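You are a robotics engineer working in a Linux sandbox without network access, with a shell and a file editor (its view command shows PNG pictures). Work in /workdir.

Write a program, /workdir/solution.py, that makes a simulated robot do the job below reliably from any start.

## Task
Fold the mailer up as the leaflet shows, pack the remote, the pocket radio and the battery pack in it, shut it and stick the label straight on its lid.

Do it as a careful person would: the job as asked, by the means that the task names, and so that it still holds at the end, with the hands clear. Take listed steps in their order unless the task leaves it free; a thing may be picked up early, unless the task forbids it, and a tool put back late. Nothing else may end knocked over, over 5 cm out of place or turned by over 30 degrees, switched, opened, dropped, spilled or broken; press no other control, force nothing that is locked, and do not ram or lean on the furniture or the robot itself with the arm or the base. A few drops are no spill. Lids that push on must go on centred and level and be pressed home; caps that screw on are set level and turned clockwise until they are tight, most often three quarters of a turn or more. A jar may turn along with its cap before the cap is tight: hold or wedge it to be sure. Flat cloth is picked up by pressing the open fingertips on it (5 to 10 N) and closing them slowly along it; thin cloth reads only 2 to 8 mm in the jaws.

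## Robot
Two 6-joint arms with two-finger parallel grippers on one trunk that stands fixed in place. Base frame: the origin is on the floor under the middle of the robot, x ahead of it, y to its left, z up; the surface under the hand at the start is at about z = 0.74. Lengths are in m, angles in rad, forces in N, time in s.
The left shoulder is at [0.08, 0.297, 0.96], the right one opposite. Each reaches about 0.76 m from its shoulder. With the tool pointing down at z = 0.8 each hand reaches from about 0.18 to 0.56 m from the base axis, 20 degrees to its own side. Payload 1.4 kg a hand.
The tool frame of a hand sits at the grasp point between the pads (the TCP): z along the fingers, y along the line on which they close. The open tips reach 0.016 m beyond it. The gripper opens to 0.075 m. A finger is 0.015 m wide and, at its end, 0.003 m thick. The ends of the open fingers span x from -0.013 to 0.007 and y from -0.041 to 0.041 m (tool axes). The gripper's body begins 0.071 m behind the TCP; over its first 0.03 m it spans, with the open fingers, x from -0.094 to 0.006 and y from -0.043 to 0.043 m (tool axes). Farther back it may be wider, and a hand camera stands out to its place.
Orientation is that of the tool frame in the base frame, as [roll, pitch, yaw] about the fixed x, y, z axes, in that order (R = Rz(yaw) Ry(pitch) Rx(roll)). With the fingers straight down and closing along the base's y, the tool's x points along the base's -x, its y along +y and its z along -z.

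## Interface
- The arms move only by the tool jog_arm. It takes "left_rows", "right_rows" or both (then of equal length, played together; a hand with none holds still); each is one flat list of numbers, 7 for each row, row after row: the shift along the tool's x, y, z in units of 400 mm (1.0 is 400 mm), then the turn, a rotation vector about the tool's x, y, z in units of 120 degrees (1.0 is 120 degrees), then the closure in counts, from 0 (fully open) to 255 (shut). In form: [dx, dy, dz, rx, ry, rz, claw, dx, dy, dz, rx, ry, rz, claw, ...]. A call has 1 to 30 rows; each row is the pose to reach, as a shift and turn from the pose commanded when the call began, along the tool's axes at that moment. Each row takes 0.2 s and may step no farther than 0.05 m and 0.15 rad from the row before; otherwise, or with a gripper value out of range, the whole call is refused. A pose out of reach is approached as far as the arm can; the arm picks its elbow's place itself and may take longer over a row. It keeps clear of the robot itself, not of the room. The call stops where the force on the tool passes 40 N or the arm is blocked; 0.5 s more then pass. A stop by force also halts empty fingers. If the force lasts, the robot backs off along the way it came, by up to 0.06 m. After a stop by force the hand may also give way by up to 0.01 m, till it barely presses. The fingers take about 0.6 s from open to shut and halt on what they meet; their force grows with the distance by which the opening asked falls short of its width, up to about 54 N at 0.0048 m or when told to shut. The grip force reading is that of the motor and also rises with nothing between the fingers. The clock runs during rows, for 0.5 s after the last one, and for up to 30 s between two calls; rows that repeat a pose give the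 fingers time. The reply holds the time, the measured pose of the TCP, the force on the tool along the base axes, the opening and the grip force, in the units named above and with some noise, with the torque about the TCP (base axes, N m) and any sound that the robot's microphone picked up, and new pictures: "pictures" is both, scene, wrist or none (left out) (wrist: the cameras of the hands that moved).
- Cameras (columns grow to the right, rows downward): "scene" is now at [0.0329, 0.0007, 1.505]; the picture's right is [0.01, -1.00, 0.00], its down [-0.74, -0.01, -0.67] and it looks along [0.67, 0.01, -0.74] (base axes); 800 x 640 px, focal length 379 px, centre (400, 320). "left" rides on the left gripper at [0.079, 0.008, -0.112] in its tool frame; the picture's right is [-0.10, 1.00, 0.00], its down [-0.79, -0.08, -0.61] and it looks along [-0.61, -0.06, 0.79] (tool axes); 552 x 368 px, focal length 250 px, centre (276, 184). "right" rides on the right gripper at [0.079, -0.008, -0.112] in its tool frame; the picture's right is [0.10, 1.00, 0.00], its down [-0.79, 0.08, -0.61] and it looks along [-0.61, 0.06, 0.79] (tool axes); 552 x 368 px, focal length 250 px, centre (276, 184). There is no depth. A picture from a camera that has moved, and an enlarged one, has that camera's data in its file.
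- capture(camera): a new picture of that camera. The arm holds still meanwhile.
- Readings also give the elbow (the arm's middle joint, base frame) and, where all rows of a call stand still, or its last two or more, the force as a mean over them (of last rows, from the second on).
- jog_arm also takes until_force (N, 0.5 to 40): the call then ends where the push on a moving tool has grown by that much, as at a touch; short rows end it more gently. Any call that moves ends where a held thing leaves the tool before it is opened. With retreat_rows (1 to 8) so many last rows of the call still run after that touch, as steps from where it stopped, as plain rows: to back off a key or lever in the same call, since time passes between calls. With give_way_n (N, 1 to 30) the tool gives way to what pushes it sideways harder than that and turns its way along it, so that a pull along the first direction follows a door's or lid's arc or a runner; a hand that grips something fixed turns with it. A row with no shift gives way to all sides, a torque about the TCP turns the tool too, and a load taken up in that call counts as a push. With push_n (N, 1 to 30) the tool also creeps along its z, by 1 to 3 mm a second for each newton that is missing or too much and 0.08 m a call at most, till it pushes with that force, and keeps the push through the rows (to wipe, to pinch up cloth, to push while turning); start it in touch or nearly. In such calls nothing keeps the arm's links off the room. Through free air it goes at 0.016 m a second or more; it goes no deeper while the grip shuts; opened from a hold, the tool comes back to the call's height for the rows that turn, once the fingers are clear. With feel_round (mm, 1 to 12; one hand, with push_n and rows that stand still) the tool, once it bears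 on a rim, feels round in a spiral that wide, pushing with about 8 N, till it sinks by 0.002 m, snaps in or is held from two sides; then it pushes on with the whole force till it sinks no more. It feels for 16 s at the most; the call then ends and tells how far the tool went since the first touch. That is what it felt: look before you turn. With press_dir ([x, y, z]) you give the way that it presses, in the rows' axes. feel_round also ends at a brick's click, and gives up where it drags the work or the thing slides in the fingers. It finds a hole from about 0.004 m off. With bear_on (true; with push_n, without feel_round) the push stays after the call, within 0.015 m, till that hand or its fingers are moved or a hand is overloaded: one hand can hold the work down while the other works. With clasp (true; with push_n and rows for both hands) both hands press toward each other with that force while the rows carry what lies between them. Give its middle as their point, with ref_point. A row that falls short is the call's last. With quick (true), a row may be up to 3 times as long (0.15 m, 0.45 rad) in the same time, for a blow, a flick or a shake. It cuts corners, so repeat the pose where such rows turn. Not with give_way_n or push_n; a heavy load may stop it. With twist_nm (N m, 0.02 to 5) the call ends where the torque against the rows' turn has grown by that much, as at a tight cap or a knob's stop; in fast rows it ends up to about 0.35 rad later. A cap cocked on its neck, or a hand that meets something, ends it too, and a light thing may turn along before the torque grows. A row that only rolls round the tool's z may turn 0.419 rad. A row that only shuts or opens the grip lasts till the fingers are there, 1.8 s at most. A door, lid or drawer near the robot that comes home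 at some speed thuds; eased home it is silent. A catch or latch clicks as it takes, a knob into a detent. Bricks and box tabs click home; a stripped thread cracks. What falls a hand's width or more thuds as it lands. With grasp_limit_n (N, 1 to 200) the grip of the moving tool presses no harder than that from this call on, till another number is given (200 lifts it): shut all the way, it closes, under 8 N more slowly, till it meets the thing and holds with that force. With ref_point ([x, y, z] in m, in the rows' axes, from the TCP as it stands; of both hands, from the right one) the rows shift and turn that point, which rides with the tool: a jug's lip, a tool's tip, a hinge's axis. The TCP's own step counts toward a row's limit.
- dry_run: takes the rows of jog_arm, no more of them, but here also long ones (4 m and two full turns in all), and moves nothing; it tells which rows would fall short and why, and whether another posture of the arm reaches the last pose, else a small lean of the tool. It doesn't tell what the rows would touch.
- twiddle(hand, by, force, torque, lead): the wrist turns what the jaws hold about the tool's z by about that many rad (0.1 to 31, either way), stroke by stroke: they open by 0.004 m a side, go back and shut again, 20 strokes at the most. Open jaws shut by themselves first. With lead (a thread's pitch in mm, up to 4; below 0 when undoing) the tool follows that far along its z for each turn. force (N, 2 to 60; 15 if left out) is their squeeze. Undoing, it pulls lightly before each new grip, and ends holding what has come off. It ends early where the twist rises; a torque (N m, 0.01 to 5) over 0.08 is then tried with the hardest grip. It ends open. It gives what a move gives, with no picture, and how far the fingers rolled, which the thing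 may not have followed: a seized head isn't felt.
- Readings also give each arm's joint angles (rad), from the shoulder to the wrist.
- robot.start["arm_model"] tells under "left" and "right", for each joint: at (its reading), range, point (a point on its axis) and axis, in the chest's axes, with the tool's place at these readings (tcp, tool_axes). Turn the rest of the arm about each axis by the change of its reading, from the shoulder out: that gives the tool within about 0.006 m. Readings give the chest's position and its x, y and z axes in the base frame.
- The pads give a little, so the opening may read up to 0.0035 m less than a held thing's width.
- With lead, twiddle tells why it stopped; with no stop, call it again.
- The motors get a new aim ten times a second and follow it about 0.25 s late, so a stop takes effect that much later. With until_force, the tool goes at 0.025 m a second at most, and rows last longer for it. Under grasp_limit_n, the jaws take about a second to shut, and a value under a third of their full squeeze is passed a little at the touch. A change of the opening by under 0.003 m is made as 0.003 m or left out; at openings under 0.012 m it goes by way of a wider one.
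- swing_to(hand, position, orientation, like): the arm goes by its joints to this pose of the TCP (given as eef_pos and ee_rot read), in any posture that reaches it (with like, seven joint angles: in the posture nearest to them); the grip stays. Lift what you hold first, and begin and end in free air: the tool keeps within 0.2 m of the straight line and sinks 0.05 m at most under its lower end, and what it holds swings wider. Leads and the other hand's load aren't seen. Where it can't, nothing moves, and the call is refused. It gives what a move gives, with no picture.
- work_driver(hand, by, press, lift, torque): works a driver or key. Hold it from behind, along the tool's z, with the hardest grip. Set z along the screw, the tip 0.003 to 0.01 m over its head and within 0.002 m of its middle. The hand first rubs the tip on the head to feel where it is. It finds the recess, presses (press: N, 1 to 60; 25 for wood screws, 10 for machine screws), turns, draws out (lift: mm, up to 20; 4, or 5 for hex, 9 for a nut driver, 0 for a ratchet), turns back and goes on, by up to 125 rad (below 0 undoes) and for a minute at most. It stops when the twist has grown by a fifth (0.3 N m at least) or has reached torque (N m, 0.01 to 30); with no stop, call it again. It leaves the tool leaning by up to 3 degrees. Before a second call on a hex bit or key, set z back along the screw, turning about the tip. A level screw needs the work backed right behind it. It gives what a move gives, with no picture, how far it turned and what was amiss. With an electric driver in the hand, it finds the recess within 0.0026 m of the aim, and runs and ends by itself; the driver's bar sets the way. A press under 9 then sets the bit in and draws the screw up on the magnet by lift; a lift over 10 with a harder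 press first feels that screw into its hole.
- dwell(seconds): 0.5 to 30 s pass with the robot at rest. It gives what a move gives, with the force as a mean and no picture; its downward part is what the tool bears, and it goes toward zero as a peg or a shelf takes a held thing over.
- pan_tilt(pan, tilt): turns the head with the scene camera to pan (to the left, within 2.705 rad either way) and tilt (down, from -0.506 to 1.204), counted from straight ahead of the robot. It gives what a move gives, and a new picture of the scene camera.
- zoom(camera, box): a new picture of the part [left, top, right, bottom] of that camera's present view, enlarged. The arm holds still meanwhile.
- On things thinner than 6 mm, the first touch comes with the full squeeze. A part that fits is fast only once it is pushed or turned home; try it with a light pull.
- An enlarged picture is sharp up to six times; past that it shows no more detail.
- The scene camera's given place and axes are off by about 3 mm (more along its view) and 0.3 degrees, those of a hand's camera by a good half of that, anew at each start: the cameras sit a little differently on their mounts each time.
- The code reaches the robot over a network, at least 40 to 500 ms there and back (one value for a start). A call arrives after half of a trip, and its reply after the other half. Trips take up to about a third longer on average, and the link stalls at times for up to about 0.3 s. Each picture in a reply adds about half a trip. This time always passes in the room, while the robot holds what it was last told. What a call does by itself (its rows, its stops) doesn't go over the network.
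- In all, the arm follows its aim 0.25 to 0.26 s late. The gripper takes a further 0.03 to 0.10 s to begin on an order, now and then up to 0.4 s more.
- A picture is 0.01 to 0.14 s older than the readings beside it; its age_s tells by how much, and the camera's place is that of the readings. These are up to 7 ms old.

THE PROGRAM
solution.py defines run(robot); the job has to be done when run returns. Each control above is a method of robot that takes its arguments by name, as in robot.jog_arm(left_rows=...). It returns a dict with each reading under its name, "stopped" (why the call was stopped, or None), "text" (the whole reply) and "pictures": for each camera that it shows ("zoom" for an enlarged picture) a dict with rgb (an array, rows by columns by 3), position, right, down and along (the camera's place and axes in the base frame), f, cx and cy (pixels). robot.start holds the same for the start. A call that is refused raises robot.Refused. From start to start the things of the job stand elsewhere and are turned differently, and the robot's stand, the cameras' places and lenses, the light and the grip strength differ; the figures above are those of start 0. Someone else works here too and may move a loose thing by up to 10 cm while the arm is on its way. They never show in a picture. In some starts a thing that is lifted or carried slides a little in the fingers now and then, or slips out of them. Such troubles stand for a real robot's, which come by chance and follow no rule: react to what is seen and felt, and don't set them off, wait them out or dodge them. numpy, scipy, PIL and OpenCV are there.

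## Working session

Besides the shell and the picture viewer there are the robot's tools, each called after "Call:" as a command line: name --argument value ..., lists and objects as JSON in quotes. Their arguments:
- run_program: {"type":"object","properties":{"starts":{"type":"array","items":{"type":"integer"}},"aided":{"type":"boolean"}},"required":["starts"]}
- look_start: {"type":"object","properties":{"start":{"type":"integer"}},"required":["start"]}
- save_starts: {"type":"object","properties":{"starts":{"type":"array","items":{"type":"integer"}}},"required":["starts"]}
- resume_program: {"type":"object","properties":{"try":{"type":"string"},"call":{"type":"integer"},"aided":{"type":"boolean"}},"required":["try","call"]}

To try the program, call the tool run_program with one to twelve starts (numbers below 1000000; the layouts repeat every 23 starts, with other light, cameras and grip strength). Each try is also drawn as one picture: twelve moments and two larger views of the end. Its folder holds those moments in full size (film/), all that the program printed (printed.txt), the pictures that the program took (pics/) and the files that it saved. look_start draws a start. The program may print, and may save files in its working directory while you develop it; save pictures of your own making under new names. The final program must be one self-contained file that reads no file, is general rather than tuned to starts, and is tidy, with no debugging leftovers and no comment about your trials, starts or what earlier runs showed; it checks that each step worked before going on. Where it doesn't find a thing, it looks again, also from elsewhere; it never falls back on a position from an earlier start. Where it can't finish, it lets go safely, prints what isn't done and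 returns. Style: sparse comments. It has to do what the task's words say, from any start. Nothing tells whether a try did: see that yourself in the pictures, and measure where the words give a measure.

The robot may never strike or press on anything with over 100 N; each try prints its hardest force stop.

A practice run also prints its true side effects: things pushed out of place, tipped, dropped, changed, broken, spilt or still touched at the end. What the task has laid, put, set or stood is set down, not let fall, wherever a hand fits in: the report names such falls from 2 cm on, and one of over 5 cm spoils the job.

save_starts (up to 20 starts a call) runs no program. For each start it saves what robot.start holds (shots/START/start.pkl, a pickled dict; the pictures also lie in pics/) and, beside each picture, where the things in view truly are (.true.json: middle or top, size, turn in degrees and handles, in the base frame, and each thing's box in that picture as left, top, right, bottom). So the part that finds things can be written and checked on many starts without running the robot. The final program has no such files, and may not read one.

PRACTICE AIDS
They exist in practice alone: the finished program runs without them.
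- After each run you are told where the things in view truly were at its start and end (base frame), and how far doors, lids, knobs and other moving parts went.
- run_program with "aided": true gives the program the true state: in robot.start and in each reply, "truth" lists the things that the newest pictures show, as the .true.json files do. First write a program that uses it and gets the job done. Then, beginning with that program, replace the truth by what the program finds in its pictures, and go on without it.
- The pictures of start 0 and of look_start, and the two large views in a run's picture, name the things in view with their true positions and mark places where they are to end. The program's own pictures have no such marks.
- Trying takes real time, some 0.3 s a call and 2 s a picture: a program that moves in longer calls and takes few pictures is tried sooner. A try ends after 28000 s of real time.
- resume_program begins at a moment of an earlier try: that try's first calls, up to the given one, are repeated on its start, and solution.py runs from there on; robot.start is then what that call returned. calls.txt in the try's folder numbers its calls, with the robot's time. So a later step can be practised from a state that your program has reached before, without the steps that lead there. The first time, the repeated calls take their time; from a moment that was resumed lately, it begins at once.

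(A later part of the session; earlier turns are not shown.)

```bash
cd /workdir; cat src/d_see.py src/e_survey.py src/f_plan.py src/f_slide.py
```

```text
# ---------------------------------------------------------------- seeing
def tints(view):
    """Brownness, log brightness, and a brownness that blurs evenly across edges."""
    if not hasattr(view, 'tints'):
        im = cv2.GaussianBlur(view.rgb.astype(np.float32), (0, 0), 0.8)
        total = im.sum(2) + 20
        warm = im[..., 0] - im[..., 2]
        view.tints = warm / total, np.log(total), warm / np.percentile(total[::4, ::4], 85)
    return view.tints


def robot_mask(view, arms, grow=5):
    """Where the arms and hands lie in a picture."""
    mask = np.zeros((view.h, view.w), np.uint8)
    ball = np.array([unit(p) for p in np.array(np.meshgrid(*[[-1, 0, 1]] * 3)).reshape(3, -1).T if p.any()])
    for arm in arms:
        T = arm.now
        joints = apply(arm.stand(arm.error), arm.chain.frames(arm.q + arm.error[6:])[1])
        hulls = [apply(T, h) for h in hand_hulls(arm.gap)]
        if np.linalg.norm(view.T[:3, 3] - apply(T, arm.camera[:3, 3])) < 0.03:
            hulls = hulls[:5]
        else:
            hulls += [np.vstack([joints[i] + r * ball, joints[j] + r * ball])
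                      for i, j, r in ((1, 2, 0.055), (2, 3, 0.06), (3, 4, 0.055), (4, 5, 0.055))]
        for hull in hulls:
            hull = hull[apply(inv(view.T), hull)[:, 2] > 0.015]
            if len(hull) > 2:
                cv2.fillConvexPoly(mask, cv2.convexHull(np.clip(view.project(hull), -9000, 9000).astype(np.int32)), 1)
    return cv2.dilate(mask, np.ones((2 * grow + 1,) * 2, np.uint8)).astype(np.float32)


def flat_outline():
    P, N = (np.vstack([r[i][r[2]] for r in RIMS.values()]) for i in (0, 1))
    keep = ~np.any([inside(p[3], (P + 0.006 * N)[:, :2]) for p in PANELS.values()], 0) & (abs(P[:, 0]) < 0.238)
    P, N = list(P[keep]), list(N[keep])
    for sx in (-1, 1):
        for y in (-0.053, -0.010, 0.0, 0.010, 0.053):
            P, N = P + [vec(sx * 0.2386, y, 0)], N + [vec(sx, 0, 0)]
    return np.array(P), np.array(N)


FLAT = flat_outline()


def edge_search(view, image, uv, n, reach, mask):
    """Strongest fall of `image` along each normal: its offset and its strength."""
    s = np.arange(-reach, reach + 0.1, 0.5)
    U = uv[:, None] + n[:, None] * s[:, None]
    g = view.sample(image, U - n[:, None]) - view.sample(image, U + n[:, None])
    g *= (view.sample(mask, U) < 0.01) & (U > 3).all(-1) & (U < [view.w - 4, view.h - 4]).all(-1)
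    g *= (view.sample(mask, uv[:, None]) < 0.01) & (uv > 3).all(1)[:, None] & (uv < [view.w - 4, view.h - 4]).all(1)[:, None]
    best = g.max(1)
    w = np.maximum(g - 0.5 * best[:, None], 0) * (abs(s - s[g.argmax(1)][:, None]) < 2.1) + 1e-9
    return (w * s).sum(1) / w.sum(1), best


def image_normals(view, P, along, out, T=None):
    uv = view.project(P, T)
    t = view.project(P + 0.001 * along, T) - uv
    n = np.c_[t[:, 1], -t[:, 0]] / (np.linalg.norm(t, axis=1)[:, None] + 1e-9)
    return uv, n * np.where(((view.project(P + 0.001 * out, T) - uv) * n).sum(1) < 0, -1, 1)[:, None]


def camera_from_blank(view, B, mask, reaches, doubt):
    """The camera's pose that fits the flat blank's outline; also its covariance and the share that fits."""
    P, N = apply(B, FLAT[0] + [0, 0, CARD]), FLAT[1] @ B[:3, :3].T
    T = view.T
    for reach in reaches:
        E = P - np.outer(((T[:3, 3] - P) * N).sum(1) > 0, UP * CARD / 4)
        uv, n = image_normals(view, E, np.cross(UP, N), N, T)
        offset, strength = edge_search(view, tints(view)[2], uv, n, reach, mask)
        ok = (strength > 0.03) & (apply(inv(T), E)[:, 2] > 0.03)
        if ok.sum() < 30:
            return T, np.eye(6), 0.0
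        E, goal, n = E[ok], (uv + n * offset[:, None])[ok], n[ok]

        def misfit(x):
            moved = T @ pose(rot(x[:3]), x[3:6])
            D = inv(view.T) @ moved
            return np.r_[((view.project(E, moved) - goal) * n).sum(1) + x[6],
                         rotvec(D[:3, :3]) / doubt[0], D[:3, 3] / doubt[1], x[6] / 0.15]
        fit = least_squares(misfit, np.zeros(7), loss='cauchy', f_scale=max(0.7, reach / 6), max_nfev=15)
        T = T @ pose(rot(fit.x[:3]), fit.x[3:6])
    return T, np.linalg.inv(fit.jac.T @ fit.jac)[:6, :6], np.mean(abs(fit.fun[:-7]) < 1.2)


def top_view(view, image, z, step):
    """Resample a picture on a level plane; rows run along the base's x, columns along its y."""
    x, y = np.meshgrid(np.arange(0.0, 0.95, step), np.arange(-0.75, 0.85, step), indexing='ij')
    uv = view.project(np.stack([x, y, np.full_like(x, z)], -1)).astype(np.float32)
    return cv2.remap(image, uv[..., 0], uv[..., 1], cv2.INTER_LINEAR), lambda r, c: vec(r * step, c * step - 0.75)


def flat_pose(x, y, yaw):
    return pose(rot([0, 0, yaw]), (x, y, TABLE))


def yaw_of(T):
    return np.arctan2(T[1, 0], T[0, 0])


def find_blank(view, mask):
    """Rough pose of the flat blank, by matching its shape with the brown in the picture."""
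    step, half = 0.004, 90
    brown = tints(view)[0]
    score, place = top_view(view, (np.clip((brown - 0.10) / 0.04, -1, 1) * (1 - mask)).astype(np.float32), TABLE, step)
    score = cv2.copyMakeBorder(score, half, half, half, half, cv2.BORDER_CONSTANT, value=0)
    best = (-1, None)
    for yaw in rad(np.arange(0, 360, 3)):
        shape = np.zeros((2 * half + 1,) * 2, np.uint8)
        for panel in PANELS.values():
            cv2.fillPoly(shape, [np.round((panel[3] @ rot([0, 0, yaw])[:2, :2].T)[:, ::-1] / step + half).astype(np.int32)], 1)
        template = 2.0 * shape - cv2.dilate(shape, np.ones((9, 9), np.uint8))
        _, value, _, (c, r) = cv2.minMaxLoc(cv2.matchTemplate(score, template.astype(np.float32), cv2.TM_CCORR))
        best = max(best, (value / abs(template).sum(), flat_pose(*place(r, c), yaw)), key=lambda b: b[0])
    return best[1] if best[0] > 0.4 else None


def find_fingertips(arm, views):
    """Where the open fingertips show in a hand camera, from pictures with different backgrounds."""
    bright = np.percentile([v.rgb.astype(np.float32).sum(2) for v in views], 75, axis=0).astype(np.float32)
    found = []
    for s in (-1, 1):
        point = vec(0.006, s * (arm.gap / 2 + 0.001), 0.0145)
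        grid = np.stack(np.meshgrid(np.arange(-12, 12, 0.2), np.arange(-9, 12, 0.2)), -1) + views[0].project(point, arm.mount)
        patch = views[0].sample(bright, grid)
        dark = patch < (np.percentile(patch[-15:], 10) + np.median(patch[:10])) / 2
        _, labels = cv2.connectedComponents(dark.astype(np.uint8))
        finger = labels == np.bincount(labels[-1][dark[-1]], minlength=1).argmax()
        top = np.argmax(finger.sum(1) >= 8)
        if 0 < top < 90:
            found.append((point, vec(grid[top:top + 5][finger[top:top + 5], 0].mean(), grid[top, 0, 1])))
    return [(point, (uv - views[0].c) / views[0].f) for point, uv in found]


# ---------------------------------------------------------------- getting ready
def rest_pose(arm):
    return tool_at(vec(0.2, arm.side * (0.47 if arm.side > 0 else 0.42), 0.98), -UP, vec(-1, -0.8 * arm.side, 0))


def corners(B, angles):
    F = panel_frames(B, angles)
    return np.vstack([apply(F[n], np.c_[p[3], np.zeros(len(p[3]))]) for n, p in PANELS.items()])


def azimuth_from(arm, point):
    d = point - arm.chain.point[0]
    return np.degrees(np.arctan2(d[1], d[0]))


class Job:
    def __init__(self, robot):
        self.bot = Robot(robot)
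        self.left, self.right = self.bot.arms
        self.B, self.angles, self.things = None, {}, {}

    def at(self, x, y, z):
        """A point given in mm in the mailer's frame."""
        return apply(self.B, vec(x, y, z) / 1000)

    def way(self, *d):
        """A vector given along the mailer's axes."""
        return self.B[:3, :3] @ vec(*d)

    def on(self, panel, x, y, z, **angles):
        """Where a point of the flat blank is now, or at the given angles; in mm in the mailer's frame."""
        return apply(panel_frames(np.eye(4), {**self.angles, **angles})[panel], vec(x, y, z) / 1000) * 1000

    def normal(self, panel, **angles):
        return panel_frames(self.B, {**self.angles, **angles})[panel][:3, 2]

    def half_width(self, s):
        return 105 if self.angles.get('outer' + 'LR'[s > 0], 0) > 30 else 238

    def tool(self, tip, azimuth, tilt, roll=0.0):
        """Tool pose in the mailer's frame; at roll 0 the camera trails under the hand, at 90 it is on its left."""
        T = tool_at(vec(*tip) / 1000, heading(azimuth, tilt), heading(azimuth, tilt - 90))
        return self.B @ T @ pose(rot([0, 0, rad(roll)]))

    def tip_of(self, arm):
        return apply(inv(self.B), arm.tip) * 1000

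    def park(self, *arms):
        self.bot.travel({a: rest_pose(a) for a in arms or self.bot.arms})

    def survey(self):
        """Find the blank, and level the head camera on it."""
        bot = self.bot
        self.park()
        for target in (vec(0.44, 0, TABLE), vec(0.44, 0.25, TABLE), vec(0.44, -0.25, TABLE)):
            view = bot.turn_head(target)
            B = find_blank(view, robot_mask(view, bot.arms))
            if B is None:
                continue
            view = bot.overview(corners(B, {}))
            mask = robot_mask(view, bot.arms, 15)
            T, _, share = camera_from_blank(view, B, mask, (40, 25, 15, 8, 4, 3), (0.1, 0.1))
            if share > 0.6:
                seen = view.T @ inv(T) @ B
                self.B = flat_pose(*view.on_plane(view.project(seen[:3, 3]), TABLE)[:2], yaw_of(seen))
                bot.head_fix = self.B @ inv(seen)
                print('blank', self.B[:3, 3], np.degrees(yaw_of(self.B)), 'fix', seen[:3, 3] - self.B[:3, 3], np.degrees(rotvec(bot.head_fix[:3, :3])), share)
                return
        raise Trouble('the flat mailer was not found')

    def sight(self, arm, view, reaches, doubt):
        T, cov, share = camera_from_blank(view, self.B, robot_mask(view, self.bot.arms, 8), reaches, doubt)
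        if share > 0.75:
            cov = cov + np.diag([0.002 ** 2] * 3 + [0.0005 ** 2] * 3)
            return arm.q, T, np.linalg.cholesky(np.linalg.inv(cov)).T

    def learn_arm(self, arm):
        """Look at the blank from several postures and fit the arm's errors."""
        bot, views = self.bot, []
        middle = apply(self.B, [0, 0.05, 0]) * 0.5 + vec(0.4, 0, TABLE) * 0.5
        for dx, dy, z, tilt, swing, roll in ((-0.04, 0.10, 0.95, 0, 0, 0), (0.02, 0.02, 0.90, 15, 15, 50), (0.03, -0.06, 0.87, 30, 0, 85),
                                             (-0.08, -0.04, 0.85, 10, -25, 30), (-0.09, 0.08, 0.86, 10, -30, -40),
                                             (0.0, 0.05, 0.85, 25, 10, -85), (0.06, 0.11, 0.88, 20, -20, -45), (-0.02, 0.0, 0.92, 12, 20, 0)):
            tip = vec(middle[0] + dx, middle[1] + arm.side * dy, z)
            azimuth = azimuth_from(arm, tip)
            reach = np.linalg.norm((tip - arm.chain.point[0])[:2])
            out = heading(azimuth, 90)
            along = rot(out * rad(swing * arm.side)) @ heading(azimuth, max(tilt, 250 * (reach - 0.44)))
            T = tool_at(tip, along, -out) @ pose(rot([0, 0, rad(roll * arm.side)]))
            T = arm.true(arm.joints_for(T, arm.chain.at, 0.08)[0])
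            view = bot.hand_view(arm, bot.travel({arm: (T, OPEN)}, pictures='wrist'))
            views.append(view)
            sight = self.sight(arm, view, (36, 28, 20, 12, 8, 5, 3) if len(arm.sights) < 2 else (12, 8, 5, 3), (0.2, 0.03))
            if sight:
                arm.sights.append(sight)
                arm.calibrate()
        arm.fingertips = find_fingertips(arm, views)
        misfit = arm.calibrate()
        print(arm.hand, len(arm.sights), len(arm.fingertips), 'rms', misfit.std(), 'base', arm.error[:6] * 1e3, np.degrees(arm.error[6:]), 'cam', (inv(arm.mount) @ arm.camera)[:3, 3] * 1e3)
        if len(arm.sights) < 4:
            raise Trouble(f'the {arm.hand} hand camera did not see the mailer')

    def get_ready(self):
        self.survey()
        for arm in self.bot.arms:
            self.learn_arm(arm)
            self.park(arm)


# ---------------------------------------------------------------- finding room for the hands
def other(job, arm):
    return job.right if arm is job.left else job.left


def blocks(job, angles=None, skip=()):
    return FIXED + list(job.things.values()) + panel_blocks(job.B, {**job.angles, **(angles or {})}, skip)


def choose(job, arm, stroke, ranges, states=None, gap=0.0, avoid=None, name='', skip=()):
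    """The arguments of `stroke`, out of all in `ranges`, whose poses are in reach and have most room.

    The first value of each range is the one liked best. `states` gives the panels' angles at each pose."""
    index = np.array(list(np.ndindex(*map(len, ranges))))
    options = [[r[i] for r, i in zip(ranges, row)] for row in index]
    q, miss = arm.joints_for(np.array([stroke(*o) for o in options]), arm.chain.at)
    slack = arm.slack(q).min(1)
    ok = np.flatnonzero((miss.max(1) < 0.001) & (slack > 0.03))
    if not len(ok):
        raise Trouble(f'the {arm.hand} arm cannot reach {name}')
    balls = arm.balls(q[ok], gap)
    room = np.min([(gap_to_blocks(balls[:, k], blocks(job, state, skip)) - ROOM).min(1)
                   for k, state in enumerate(states or [None] * q.shape[1])], 0)
    if avoid is not None:
        room = np.minimum(room, [gap_to_balls(b, avoid).min() - 0.012 for b in balls])
    score = np.minimum(room, 0) * 3 + np.minimum(room, 0.012) + 0.02 * np.minimum(slack[ok], 0.3) - 0.0007 * index[ok].sum(1)
    best = score.argmax()
    explain(job, name, arm, options[ok[best]], room[best], slack[ok[best]], balls[best], states, skip, avoid)
    return options[ok[best]], balls[best]


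def go(job, arm, T, claw=None, **options):
    """Take a hand to a pose by a way that is clear of everything."""
    goal, miss = arm.joints_for(T, arm.chain.at)
    job.bot.note_miss(arm, miss, -1)
    claw = arm.claw if claw is None else claw
    near, beside = blocks(job), other(job, arm)
    beside = beside.balls(beside.q, beside.gap)
    gaps = [gap_for(arm.claw), gap_for(claw)]

    def clearance(balls):
        return np.minimum(gap_to_blocks(balls, near), gap_to_balls(balls, beside))
    ends = np.array([arm.aim_q, goal])
    at_ends = [arm.balls(q, g) for q, g in zip(ends, gaps)]
    at_ends = [(b[:, :3], clearance(b)) for b in at_ends]

    def judge(vias):
        route = np.concatenate([np.broadcast_to(ends[0], (len(vias), 1, 6)), vias, np.broadcast_to(goal, (len(vias), 1, 6))], 1)
        Q = np.concatenate([np.linspace(route[:, k], route[:, k + 1], n, axis=1)[:, 1:] for k, n in enumerate((8, 17, 8))], 1)
        lack = 0
        for part, gap in [(slice(0, 16), gaps[0]), (slice(7, None), gaps[1])] if gaps[0] != gaps[1] else [(slice(None), gaps[0])]:
            balls = arm.balls(Q[:, part], gap)
            P = balls[..., :3]
            wanted = np.minimum(0.022, np.minimum(*[c - 0.002 + 0.15 * np.linalg.norm(P - p, axis=-1) for p, c in at_ends]))
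            stride = np.linalg.norm(np.gradient(P, axis=1), axis=-1)
            lack = np.maximum(lack, (wanted + np.maximum(stride / 2 - 0.012, 0) - clearance(balls)).max((1, 2)))
        return lack, abs(np.diff(route, axis=1)).max(2).sum(1)
    raised = [arm.joints_for(np.array([shifted(arm.true(q), h * UP) for q in ends]), ends, 0.1)[0] for h in (0.03, 0.06, 0.1, 0.16)]
    vias = np.array([np.linspace(*ends, 6)[[1, 4]]] + raised + [[a[0], b[1]] for a in raised for b in raised])
    dice = np.random.default_rng(0)
    for spread in (0.3, 0.2, 0.3, 0.12, 0.2, 0.08, 0.05, 0):
        lack, length = judge(vias)
        order = np.argsort(lack + 0.002 * length)
        if lack[order[0]] < 0.002 or not spread:
            break
        best = vias[order[:4]]
        vias = np.concatenate([best, np.repeat(best, 20, 0) + dice.normal(0, spread, (80, 2, 6)) * [0.6, 0.6, 0.8, 1, 1, 1]])
        vias = np.clip(vias, arm.chain.range[:, 0] + 0.05, arm.chain.range[:, 1] - 0.05)
    if lack[order[0]] > 0.003:
        print('  go', arm.hand, 'lack %.0f' % (lack[order[0]] * 1e3), 'ends', [round(c.min() * 1e3) for _, c in at_ends])
    if lack[order[0]] > 0.02:
        raise Trouble(f'the {arm.hand} hand found no clear way')
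    a, b = vias[order[0]]
    return job.bot.glide({arm: [(a, arm.claw), ((a + b) / 2, claw), (b, claw), (goal, claw)]}, **options)


def go_both(job, goals):
    """Take the hands to their (pose, claw), the one first whose goal is free."""
    def room(arm):
        T, claw = goals[arm]
        beside = other(job, arm)
        return gap_to_balls(arm.balls(arm.joints_for(T, arm.chain.at)[0], gap_for(claw)), beside.balls(beside.q, beside.gap)).min()
    order = sorted(goals, key=room, reverse=True)
    if room(order[0]) < 0.01:
        go(job, other(job, order[0]), rest_pose(other(job, order[0])))
    for arm in order:
        go(job, arm, *goals[arm])


# ---------------------------------------------------------------- laying the blank straight
WORK_X, WORK_YAW = 0.39, -np.pi / 2


def outline_gap(B, obstacles, points=FLAT[0][::4]):
    """For points on the blank's outline, the gap to the nearest obstacle."""
    P = apply(B, points) + 0.004 * UP
    return gap_to_blocks(np.c_[P, np.zeros(len(P))], obstacles)


def work_place(job):
    """Where the blank is folded: square before the robot, as far left as the feeder asks."""
    for y in np.arange(0.0, 0.2, 0.01):
        B = flat_pose(WORK_X, y, WORK_YAW)
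        if outline_gap(B, [job.things['feeder']]).min() > 0.045:
            break
    return B


def slide_route(job, goal):
    """Poses of the blank from here to the goal that keep clear of what must stay in place."""
    obstacles = FIXED[1:] + [job.things[n] for n in ('feeder', 'leaflet') if n in job.things]
    turn = wrap(yaw_of(goal) - yaw_of(job.B))
    n = int(max(abs(turn) / rad(8), apart(job.B, goal)[0] / 0.03)) + 2
    straight, yaws = np.linspace(job.B[:2, 3], goal[:2, 3], n + 1), yaw_of(job.B) + np.linspace(0, turn, n + 1)

    def poses(x):
        return [flat_pose(*p, yaw) for p, yaw in zip(straight + np.pad(x.reshape(-1, 2), ((1, 1), (0, 0))), yaws)]

    def misfit(x):
        lack = [np.linalg.norm(np.maximum(0.025 - outline_gap(B, obstacles), 0)) for B in poses(x)[1:-1]]
        return np.r_[lack, 0.5 * np.diff(np.pad(x.reshape(-1, 2), ((1, 1), (0, 0))), axis=0).ravel()]
    return poses(least_squares(misfit, np.zeros(2 * n - 2), max_nfev=15).x)


def pointing(arm, tip):
    """A pose that points down at the tip, leaning as the arm's reach asks."""
    azimuth, reach = azimuth_from(arm, tip), np.linalg.norm((tip - arm.chain.point[0])[:2])
    tilt = max(0.0, 250 * (reach - 0.43))
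    return tool_at(tip, heading(azimuth, tilt), heading(azimuth, tilt - 90))


def slide_grips(job, route):
    """Two points of the blank by which the hands can take it farthest along the route, and how far."""
    grid = np.stack(np.meshgrid(np.arange(-0.22, 0.23, 0.02), np.arange(-0.1, 0.3, 0.02)), -1).reshape(-1, 2)
    grid = grid[np.any([inside(p[3], grid) for p in PANELS.values()], 0)]
    grid = np.c_[grid, np.zeros(len(grid))]
    grid = grid[np.linalg.norm(grid[:, None] - FLAT[0], axis=2).min(1) > 0.024]
    P = np.array([apply(B, grid) for B in route])
    free = gap_to_blocks(np.concatenate([P + 0.07 * UP, np.full(P.shape[:2] + (1,), 0.075)], 2), [job.things['feeder']]) > 0
    reach = [np.linalg.norm((P - a.chain.point[0])[..., :2], axis=2) for a in job.bot.arms]
    good = [free & (r < 0.52) & (P[..., 0] > 0.3) & (a.side * P[..., 1] > -0.06) for a, r in zip(job.bot.arms, reach)]
    steps = np.cumprod(good[0][:, :, None] & good[1][:, None] & (P[:, :, None, 1] - P[:, None, :, 1] > 0.17), 0).sum(0)
    span = np.minimum(np.linalg.norm(grid[:, None] - grid, axis=2), 0.34)
    i, j = np.unravel_index(np.argmax(steps + 10 * span - 10 * (reach[0].max(0)[:, None] + reach[1].max(0)).clip(0.86)), steps.shape)
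    if steps[i, j] < 2:
        raise Trouble('the hands cannot slide the mailer')
    return dict(zip(job.bot.arms, grid[[i, j]] + CARD * UP)), route[:steps[i, j]]


def slide_blank(job, goal):
    """Both hands press lightly on the blank and take it to the goal, stroke by stroke."""
    bot = job.bot
    for _ in range(9):
        distance, turn = apart(job.B, goal)
        if distance < 0.01 and turn < rad(3):
            return
        grips, route = slide_grips(job, slide_route(job, goal))
        print('slide', {a.hand: g for a, g in grips.items()}, len(route), route[-1][:2, 3], np.degrees(yaw_of(route[-1])))
        ways = {a: np.array([apply(B, g) for B in route]) for a, g in grips.items()}

        def press(arm, tip, force, along=vec(0, 0, 0)):
            return arm.pressing(pointing(arm, tip), force * (0.5 * along - UP))
        go_both(job, {a: (pointing(a, P[0] + 0.025 * UP), SHUT) for a, P in ways.items()})
        bot.move({a: [press(a, P[0] + 0.005 * UP, 0), press(a, P[0], 6)] for a, P in ways.items()}, speed=0.08)
        for a in ways: say(job, a, 'down')
        bot.move({a: [press(a, p, 6, d / (np.linalg.norm(d) + 0.001)) for p, d in zip(P, np.diff(P, axis=0, prepend=[2 * P[0] - P[1]]))]
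                  for a, P in ways.items()}, speed=0.08)
        for a in ways: say(job, a, 'slid'); print('   lag', (ways[a][-1] - a.tip) * 1e3)
        bot.move({a: [press(a, a.tip, 1), pointing(a, a.tip + 0.03 * UP)] for a in ways})
        job.B = route[-1]
        job.look()
    raise Trouble('the mailer could not be laid straight')
```

```bash
cd /workdir; cat src/g_fold.py
```

```text
# ---------------------------------------------------------------- holding the mailer
def sin(degrees):
    return np.sin(rad(degrees))


def cos(degrees):
    return np.cos(rad(degrees))


def side_of(job, arm):
    """The sign of the mailer's x on this arm's side, and the letter of the panels there."""
    return (-1, 'L') if arm is job.left else (1, 'R')


def inward(job, arm, tip, azimuth, tilt, roll=0.0):
    """A pose written for the right hand; the left hand gets its mirror image."""
    if arm is job.left:
        return job.tool((-tip[0], tip[1], tip[2]), 180 - azimuth, tilt, -roll)
    return job.tool(tip, azimuth, tilt, roll)


def by_finger(job, T, gap, toward):
    """Shift a pose so that the open finger on the given side is where the shut tips were."""
    return shifted(T, -np.sign(T[:3, 1] @ job.way(*toward)) * gap / 2 * T[:3, 1])


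def hold_down(job, arm, xs, ys, azimuths, avoid, states, claw=SHUT, tilts=(35, 20, 45, 10), rolls=(0, 180, -30, 30, -60, 60, -90, 90), first=None, z=CARD * 1000, force=17):
    """Press the card on the table, clear of the other hand's stroke; that hand goes to `first` meanwhile."""
    def stroke(x, y, *turn):
        return [inward(job, arm, (x, y, z + 2), *turn)] * len(states)
    option, _ = choose(job, arm, stroke, (xs, ys, azimuths, tilts, rolls), states, gap_for(claw), avoid, 'a place to hold the mailer')
    arm.held = stroke(*option)[0]
    go_both(job, {arm: (shifted(arm.held, 0.025 * UP), claw), **({other(job, arm): first} if first else {})})
    job.bot.move({arm: [shifted(arm.held, 0.007 * UP), arm.pressing(arm.held, -2 * UP), arm.pressing(arm.held, -force * UP)]}, speed=0.1)
    say(job, arm, 'hold')


def let_go(job, arm, lift=0.025):
    job.bot.move({arm: [arm.held, shifted(arm.held, lift * UP)]})


def clamp_pose(job, arm, out, z):
    return inward(job, arm, (20, -64 - out, z), 180, arm.slant)


def clamp(job, arm, slant=30):
    """Take the front wall by its faces, stand it upright and press it on the table."""
    out, arm.slant = 33 * cos(job.angles['front']), slant
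    go(job, arm, clamp_pose(job, arm, out, 85), OPEN)
    job.bot.move({arm: [clamp_pose(job, arm, out, 14), (clamp_pose(job, arm, out, 11), claw_for(0.045))]})
    job.bot.move({arm: (clamp_pose(job, arm, 0, 10), SHUT)}, speed=0.02, rest=6, grasp_limit_n=35)
    say(job, arm, f'clamped {arm.gap}')
    if not 0.0005 < arm.gap < 0.007:
        raise Trouble('the front wall is not in the fingers')
    arm.held = clamp_pose(job, arm, 0, 6)
    job.bot.move({arm: arm.pressing(arm.held, -15 * UP)}, speed=0.1)
    job.angles['front'] = 89


def unclamp(job, arm):
    job.bot.move({arm: clamp_pose(job, arm, 0, 11)})
    job.bot.grip({arm: OPEN}, grasp_limit_n=200)
    job.bot.move({arm: [clamp_pose(job, arm, 8, 20), clamp_pose(job, arm, 8, 85)]})


# ---------------------------------------------------------------- folding
def front_edge(angle):
    return vec(-64 - 65.3 * cos(angle), 65.3 * sin(angle))


def by_corner(job, T, gap, corner, lean):
    """Lean a pose sideways, and shift it so that the corner of its nearer finger is at the given place."""
    R = rot(job.way(0, rad(lean), 0)) @ T[:3, :3]
    return pose(R, job.at(*corner) - R @ vec(0.0065, -np.sign(R[:, 1] @ job.way(0, 1, 0)) * gap / 2, TIP))


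def front_pad(job, arm, angle, tilt, x, lean):
    """One open finger lies against the front wall's edge, its tip reaching under the wall."""
    s, slope = side_of(job, arm)[0], min(tilt, 90 - angle)
    y, z = front_edge(angle) + 14 * vec(sin(slope), -cos(slope))
    return by_corner(job, inward(job, arm, (0, 0, 0), 90, tilt, -90), 0.075, (s * x, y, max(z, 5)), s * lean)


def front_push(job, arm, angle, *option):
    """The aim that drives the wall on; while the edge rides on the pad it is also pushed toward its crease."""
    along, across = np.interp(angle, (10, 25, 60, 140), (1, 7, 7, 5)), np.interp(angle, (10, 18, 35, 55), (2, 5, 5, 0))
    force = job.way(0, along * sin(angle) + across * cos(angle), along * cos(angle) - across * sin(angle))
    return arm.pressing(front_pad(job, arm, angle, *option), force, job.at(side_of(job, arm)[0] * option[1], *front_edge(angle)))


def crease_front(job):
    """One finger presses the base while the other draws the front wall's edge up."""
    bot, arm = job.bot, job.right

    def pinch(x, y, z, tilt):
        return by_corner(job, job.tool((0, 0, 0), 90, tilt, -90), arm.gap, (x, y, z), 22)

    def near_pad():
        return apply(inv(job.B) @ arm.now, [0.0065, -np.sign(arm.now[:3, 1] @ job.way(0, 1, 0)) * arm.gap / 2, TIP]) * 1000

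    def follow_pad():
        job.B = shifted(job.B, job.way(0, near_pad()[1] - edge, 0) / 1000)

    def turned(angle):
        return hinge(job.at(0, -64, 1.5), job.way(-1, 0, 0), rad(angle - first)) @ pinch(x, edge, height, 3)

    def lifted(angle):
        return arm.pressing(turned(angle), job.way(0, 1, -20), job.at(x, -60, 3))
    first, height = 0, 0
    edge = front_edge(job.angles.get('front', 0))[0]
    go(job, job.left, rest_pose(job.left))
    go(job, arm, pinch(30, -137, 35, 8), OPEN)
    bot.move({arm: pinch(30, -137, 6, 8)})
    bot.settle({arm: pinch(30, -137, 6, 8)}, 0.002, 1)
    bot.move({arm: arm.pressing(pinch(30, -137, 0, 8), -1.5 * UP, job.at(30, -137, 0))}, speed=0.04, rest=1)
    say(job, arm, f'down {near_pad()}')
    for ahead in (3, 8, 13, 18):
        bot.move({arm: arm.pressing(pinch(38 + ahead, edge + ahead, 0, 8), job.way(1.5, 1.5, -1.5), job.at(41, edge, 0))}, speed=0.04)
        say(job, arm, f'touch {near_pad()}')
        if near_pad()[1] > edge + 1.5:
            break
    follow_pad()
    x = near_pad()[0]
    bot.move({arm: [arm.pressing(pinch(x, edge, 0, 3), job.way(0, 0.5, -4)), lifted(0)]}, speed=0.08)
    say(job, arm, f'pressed {near_pad()}')
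    bot.move({arm: (lifted(0), claw_for(0.065))}, grasp_limit_n=28, rest=2)
    say(job, arm, f'squeezed {arm.gap} {near_pad()}')
    follow_pad()
    last = next(a for a in range(48, 0, -2) if arm.slack(arm.joints_for(turned(a), arm.q, -0.3)[0]) > 0.12)
    for part in (((7, 0.062), (14, 0.059), (21, 0.057)), ((28, 0.057), (35, 0.057)), (((35 + last) / 2, 0.057), (last, 0.057))):
        bot.move({arm: [(lifted(a), claw_for(g)) for a, g in part]}, speed=0.07)
        say(job, arm, f'lifted {arm.gap} {bot.reply["right_gripper_force"]} {near_pad()}')
        if bot.reply['stopped'] or arm.gap < 0.058:
            break
    bot.wait(4)
    say(job, arm, f'waited {arm.gap}')
    bot.move({arm: (shifted(arm.now, 0.002 * UP), claw_for(0.057))})
    bot.grip({arm: OPEN}, grasp_limit_n=200)
    bot.move({arm: [shifted(arm.aim, job.way(0, -0.012, 0.015)), pinch(x, -150, 70, 0)]})
    job.look(front=26)


def behind_back(x, angle, r, out=0):
    """A point on the outer face of the back wall and lid, r from the crease."""
    return x, 64 + r * cos(angle) + out * sin(angle), r * sin(angle) - out * cos(angle)


def raise_back(job):
    """The right hand rocks the blank on its front crease; the left gets under the lid's wing and lifts."""
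    bot, left, right = job.bot, job.left, job.right

    def pad(angle, azimuth, twist, x=-120):
        return by_finger(job, job.tool(behind_back(x, angle, 150), azimuth, 60 + min(angle, 30) / 4, twist * angle - 90), 0.075, (0, 0, -1))
    arc = (2, 15, 35, 60, 80, 95)
    option, swept = choose(job, left, lambda *o: [pad(a, *o) for a in arc], ((25, 30, 20, 35), (0.4, 0.3, 0.5, 0.2, 0)),
                           [{'back': a + 9} for a in arc], 0.075, name='the lid')
    right.held = job.tool((30, -110, 5), 90, 0, -90)
    go_both(job, {left: (shifted(pad(2, *option, -175), 0.02 * UP), OPEN), right: (shifted(right.held, 0.05 * UP), SHUT)})
    bot.move({right: [shifted(right.held, 0.007 * UP), right.pressing(right.held, -6 * UP)]}, speed=0.1)
    say(job, right, 'seesaw')
    bot.move({left: [pad(2, *option, -175), pad(2, *option)]})
    let_go(job, right, 0.06)
    say(job, left, 'under'); sync()
    hold_down(job, right, (0, 20, 40), (25, 18), (160, 140, 180, 120), swept, [{'back': a + 5} for a in arc])
    bot.move({left: [left.pressing(pad(a, *option), job.way(1, 0, 0) + 3 * job.normal('back', back=a)) for a in (15, 30, 45, 60, 75, 85, 95)]}, speed=0.1)
    say(job, left, 'lifted')
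    bot.wait(3)
    bot.move({left: [pad(a, *option) for a in (75, 60, 45, 35)] + [pad(32, *option, -185)]})
    let_go(job, right)
    job.look(back=48)


def overfold_back(job):
    """Push the back wall far over, and give the crease time to set."""
    bot, left, right = job.bot, job.left, job.right
    start = job.angles['back'] - 12

    def tip(angle, turn, x, roll):
        def at(*values):
            return np.interp(angle, (start + 8, 90, 130, 150), values)
        return job.tool(behind_back(at(-120, x, x, x), angle, at(140, 115, 55, 50), 3), at(22, -20, -25, -25) + turn, at(58, 48, 40, 30), at(-90, roll, roll, roll))

    def press(angle, force, slide):
        return left.pressing(tip(angle, *option), force * job.normal('back', back=angle) - slide * job.way(0, cos(angle), sin(angle)))

    def reached():
        _, y, z = job.tip_of(left) - vec(0, 64, 1.5)
        return np.degrees(np.arctan2(z, y) + np.arcsin(4 / np.hypot(y, z)))
    arc = np.r_[np.linspace(start, 90, 4), 110, 130, 142, 155]
    option, swept = choose(job, left, lambda *o: [tip(a, *o) for a in arc], ((0, 8, -8, 16), (-20, -40, 0), (-90, -60, -30, 0, -120)),
                           [{'back': a + 14 * (a < 75)} for a in arc], name='the lid')
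    hold_down(job, right, (205, 195), (10, -10), (180, 165, 195, 150), swept, [{'back': a} for a in arc], OPEN, rolls=(0, 180),
              first=(shifted(tip(start, *option), job.way(-0.05, 0, 0)), SHUT))
    bot.move({left: [tip(a, *option) for a in arc[:4]] + [press(a, f, 0.8 * f) for a, f in ((100, 2), (115, 4), (130, 6), (138, 7))]})
    say(job, left, f'138 {reached()}')
    force = 9
    for _ in range(7):
        force += np.clip(0.4 * (154 - reached()), -3, 3)
        bot.move({left: press(155, force, 1.5)}, speed=0.05, rest=6)
        say(job, left, f'pressed {force} {reached()}')
    bot.move({left: [tip(a, *option) for a in (150, 138, 125, 112, 100, 90, 78, 66)]})
    let_go(job, right)
    job.look(back=92)


def raise_front(job, arm):
    """One open finger gets under the creased front wall and pushes it over."""
    bot, holder = job.bot, other(job, arm)
    for last, ys, gap in ((86, (-8, 0), 0.075), (140, (25, 32), 0.045)):
        arc = np.linspace(job.angles['front'] - 6, last, 6)
        states = [{'front': a + 3} for a in arc]
        option, swept = choose(job, arm, lambda *o: [front_pad(job, arm, a, *o) for a in arc], ((20, 15, 10, 25), (35, 20, 50), (20, 12)), states, 0.075, name='the front wall')
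        hold_down(job, holder, (30, 50, 70), ys, (180,), swept, states, claw_for(gap), (35, 28, 42, 20), (0, 180),
                  first=(shifted(front_pad(job, arm, arc[0], *option), job.way(0, -0.015, 0.003)), OPEN))
        bot.move({arm: front_pad(job, arm, arc[0], *option), holder: holder.pressing(holder.held, job.way(0, -3, -17))})
        bot.move({arm: [front_push(job, arm, a, *option) for a in np.linspace(arc[0], last, 11)[1:]]}, speed=0.1)
        say(job, arm, f'front {last}')
        bot.wait(4)
        bot.move({arm: [front_pad(job, arm, a, *option) for a in np.linspace(last - 10, 0.55 * last - 18, 5)]})
        let_go(job, holder)
        job.look(front=0.55 * last)


def fold_ear(job, arm, kind):
    s, letter = side_of(job, arm)
    ear, t = kind + letter, -1 if kind == 'fear' else 1

    def tip(angle, first, last, tilt, roll):
        point = job.on(ear, s * 145, t * 90, -4, **{ear: angle}) * [s, 1, 1]
        return inward(job, arm, point, 180 + t * np.interp(angle, (0, 150), (first, last)), tilt, roll)
    first = min(job.angles.get(ear, 0), 0) - 25
    arc, holder = (first, 0, 30, 60, 90, 120, 145), other(job, arm)
    option, _ = choose(job, arm, lambda *o: [tip(a, *o) for a in arc], ((40, 25, 10, -5), (-20, -35, 0, -50), (45, 35, 55, 63), (90, 45, 0, 135, 180)),
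                       [{ear: max(a, first + 25)} for a in arc], 0, holder.balls(holder.q, 0), 'an ear')
    go(job, arm, tip(first, *option), SHUT)
    job.bot.move({arm: [arm.pressing(tip(a, *option), (3.5 - a / 100) * job.normal(ear, **{ear: a})) for a in np.linspace(first + 30, 148 + 4 * t, 10)]}, speed=0.12)
    say(job, arm, ear)
    job.bot.wait(5)
    job.bot.move({arm: [tip(a, *option) for a in (135, 120, 100, 80, 60, 45)]})
    job.look(**{ear: 80})


def lean_back(job, arm, panel, angle, force):
    """Push the lid away from the robot, out of the hands' way; `panel` is the one whose crease gives."""
    holder, first = other(job, arm), job.angles.get(panel, 0) + 7

    def tip(a, azimuth, tilt, roll):
        return inward(job, arm, job.on('lid', 70, 225, 6, **{panel: a}), azimuth, tilt, roll)
    arc = np.linspace(first, angle, 4)
    option, _ = choose(job, arm, lambda *o: [tip(a, *o) for a in arc], ((115, 100, 130), (55, 45, 65), (90, 0, -90, 45)),
                       [{panel: a - 3} for a in arc], 0, holder.balls(holder.q, 0), 'the lid')
    go(job, arm, tip(first, *option), SHUT)
    job.bot.move({arm: [arm.pressing(tip(a, *option), -force * job.normal('lid', **{panel: a})) for a in arc[1:]]}, speed=0.1, rest=int(3 * force))
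    say(job, arm, 'leant')
    job.bot.move({arm: [tip(a, *option) for a in arc[-2::-1]]})
    job.look(**{panel: (angle + first) / 2})


def stand_back(job, arm):
    """Folding the ears lets the back wall sag; push it upright again."""
    holder = other(job, arm)

    def tip(angle, azimuth, tilt, roll, x):
        return inward(job, arm, behind_back(x, angle, 150, 3), azimuth, tilt, roll)
    first = job.angles['back'] - 10
    option, _ = choose(job, arm, lambda *o: [tip(first, *o[:3], 170), tip(first, *o), tip(97, *o)], ((180, 195, 165), (50, 40, 60), (90, 45, 0), (75,)),
                       [{}, {}, {'back': 92}], 0, holder.balls(holder.q, 0), 'the lid')
    go(job, arm, tip(first, *option[:3], 170), SHUT)
    job.bot.move({arm: [tip(first, *option), tip(101, *option)]}, speed=0.1)
    say(job, arm, 'back upright')
    job.bot.move({arm: [tip(first, *option), tip(first, *option[:3], 170)]}, speed=0.1)
    job.look(back=82)


def side_pose(job, arm, tip, tilt, gap, y, lean):
    """The hand leans toward the robot, clear of the lid; `tip` is the inner fingertip."""
    T = inward(job, arm, (tip[0], y, tip[2]), 180, tilt, 90)
    T = hinge(apply(T, [0, 0, TIP]), job.way(1, 0, 0), rad(lean)) @ T
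    return by_finger(job, T, gap, (-side_of(job, arm)[0], 0, 0))


def on_side(job, outer, rolled, r):
    """A point on the outer face of the side, r beyond the top of the outer wall."""
    return job.on('innerR' if r > 0 else 'outerR', 168 + r, 0, -3, outerR=outer, topR=min(rolled, 90), innerR=max(rolled - 90, 0))


def side_push(job, arm, outer, rolled, r, tilt, gap, force, place):
    """A row in which the inner fingertip pushes on the side; from the level position on it pushes straight down."""
    slope = outer + (min(rolled, 180 - outer) if r > 0 else 0)
    push = force * job.way(-side_of(job, arm)[0] * sin(slope), 0, cos(slope))
    return arm.pressing(side_pose(job, arm, on_side(job, outer, rolled, r), tilt, gap, *place), push), claw_for(gap)


def side_place(job, arm, steps, state):
    letter, holder = side_of(job, arm)[1], other(job, arm)
    return choose(job, arm, lambda *place: [side_pose(job, arm, tip, tilt, gap, *place) for tip, tilt, gap in steps], ((-15, -25, -35), (12, 20, 28)),
                  [state] * len(steps), max(s[2] for s in steps), holder.balls(holder.q, 0), 'the side', [n + letter for n in ('outer', 'top', 'inner', 'fear', 'bear')])[0]


def crease_side(job, arm):
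    """The clamp tips the box so that a finger gets under the side; the finger lifts the outer wall and folds its top over."""
    bot, holder = job.bot, other(job, arm)
    s, letter = side_of(job, arm)
    lift = [(a, 0, -18, 58 - a / 4, 0, 6) for a in (17, 25, 37, 45, 62, 70, 82, 90)]
    fold = [(90, 5, 15, 35, 0, 5), (90, 10, 38, 32, 0, 5), (90, 35, 38, 25, 0, 5), (90, 60, 38, 20, 0, 5), (80, 85, 38, 20, 0, 5), (74, 98, 38, 20, 0, 5)]
    place = side_place(job, arm, [((245, 0, 10), 58, 0)] + [(on_side(job, *p[:3]), *p[3:5]) for p in lift[::7] + fold[1::2]], {})

    def under(x, z):
        return side_pose(job, arm, (x, 0, z), 58, 0, *place)
    go(job, arm, under(260, 16), SHUT)
    bot.move({holder: [holder.held, hinge(job.at(-s * job.half_width(-s), 0, 0), job.way(0, -s, 0), np.arctan(58 / (238 + job.half_width(-s)))) @ holder.held]})
    say(job, holder, 'tilted')
    bot.move({arm: [under(245, 10), under(210, 10)]}, speed=0.08)
    bot.move({holder: [holder.held, holder.pressing(holder.held, -15 * UP)]}, speed=0.1)
    bot.move({arm: [arm.pressing(under(x, 10), job.way(-3 * s, 0, 3)) for x in (185, 165, 148)] + [side_push(job, arm, *p, place) for p in lift]}, speed=0.09)
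    say(job, arm, 'outer up')
    for p in fold:
        bot.move({arm: side_push(job, arm, *p, place)}, speed=0.06)
        say(job, arm, f'fold {p}')
    bot.wait(4)
    say(job, arm, 'held')
    bot.move({arm: [side_pose(job, arm, on_side(job, outer, rolled, 42), 35, 0, *place) for outer, rolled in ((60, 100), (54, 80), (48, 60), (42, 50))]})
    job.look(**{'outer' + letter: 50, 'top' + letter: 60, 'inner' + letter: 10})


def latch_side(job, arm):
    """The open fingers straddle the side, roll the inner wall down and squeeze its tabs into the slots."""
    bot = job.bot
    s, letter = side_of(job, arm)
    outer, rolled = job.angles['outer' + letter], job.angles['top' + letter] + job.angles['inner' + letter]
    level = max(rolled, 90)
    steps = [(outer - 8, rolled - 12, 42, 45, 0.06, 0), (outer + 5, rolled, 42, 42, 0.06, 2), (72, (rolled + level) / 2, 42, 30, 0.06, 3), (88, level, 42, 12, 0.056, 4),
             (90, level + 8, 40, 0, 0.054, 6), (90, 118, 42, 0, 0.052, 8), (90, 135, 42, 0, 0.042, 10)]
    place = side_place(job, arm, [(on_side(job, *p[:3]), *p[3:5]) for p in steps[::2]], {'back': 90})
    go(job, arm, *side_push(job, arm, *steps[0], place))
    for p in steps[1:]:
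        bot.move({arm: side_push(job, arm, *p, place)}, speed=0.06)
        say(job, arm, f'roll {p}')
    checkpoint(job, 'straddle' + letter)
    holder = other(job, arm)

    def squeeze(gap, z, force):
        T = side_pose(job, arm, (104.7 - 1000 * gap, 0, z), 0, gap, *place)
        bot.move({arm: (arm.pressing(T, -force * UP), claw_for(gap)), holder: holder.pressing(holder.held, -8 * UP)}, speed=0.04, rest=2)
        say(job, arm, f'gap {gap} {arm.gap} {bot.reply[arm.hand + "_gripper_force"]}')
    bot.heard = []
    for gap in (0.033, 0.026, 0.019):
        squeeze(gap, 20, 4)
    for last in (0.0105, 0.01, 0.0095, 0.009):
        for gap, z, force in ((0.014, 20, 2), (last, 16, 5), (last, 5, 8)):
            squeeze(gap, z, force)
        bot.wait(1)
        if bot.heard:
            break
    bot.move({arm: (side_pose(job, arm, (87, 0, 12), 0, 0.026, *place), claw_for(0.026))}, speed=0.05)
    bot.move({arm: side_pose(job, arm, (87, 0, 95), 0, 0.026, *place)})
    job.look(**{'outer' + letter: 90, 'top' + letter: 85, 'inner' + letter: 95, 'back': 90})


def side_grip(job, arm, avoid=None, states=None):
    """Where to hold a finished side: the place along it, and the hand's lean."""
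    return choose(job, arm, lambda *o: [side_pose(job, arm, (100, 0, 20), 0, 0, *o)] * len(states or [0]), ((-15, -30, 0), (30, 40, 50, 20)), states, 0.01, avoid,
                  'a side wall', [n + side_of(job, arm)[1] for n in ('outer', 'top', 'inner', 'fear', 'bear')])[0]


def hold_side(job, arm, grip):
    """Take a finished side between the fingers and press it on the table."""
    arm.held, arm.clear = (side_pose(job, arm, (100, 0, z), 0, 0, *grip) for z in (20, 88))
    go(job, arm, arm.clear, claw_for(0.04))
    job.bot.move({arm: arm.held})
    job.bot.grip({arm: SHUT}, grasp_limit_n=200)
    say(job, arm, f'side held {arm.gap}')


def carry(job, arm, goal):
    """The holding hand takes the box to a new place and presses it down there."""
    step = goal @ inv(job.B)
    way = [shifted(T, 0.006 * UP) for T in (arm.held, step @ arm.held)] if max(np.divide(apart(job.B, goal), (0.005, 0.03))) > 1 else []
    arm.held, job.B = step @ arm.held, goal
    job.bot.move({arm: way + [arm.held]}, speed=0.12)
    job.bot.move({arm: arm.pressing(arm.held, -14 * UP)}, speed=0.1)
    say(job, arm, 'carried'); sync()


def leave_side(job, arm):
    job.bot.move({arm: arm.held})
    job.bot.grip({arm: claw_for(0.035)})
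    job.bot.move({arm: arm.clear})


def by_faces(job, panel, state, point, direction, flip, back=0):
    """The pose that holds a panel at `point`, the fingers lying in its plane along `direction` (degrees, flat blank)."""
    along = vec(cos(direction), sin(direction), 0)
    T = tool_at(vec(*point, 1.5) / 1000 - back * along, along, flip * np.cross(UP, along))
    return panel_frames(job.B, {**job.angles, **state})[panel] @ T
```

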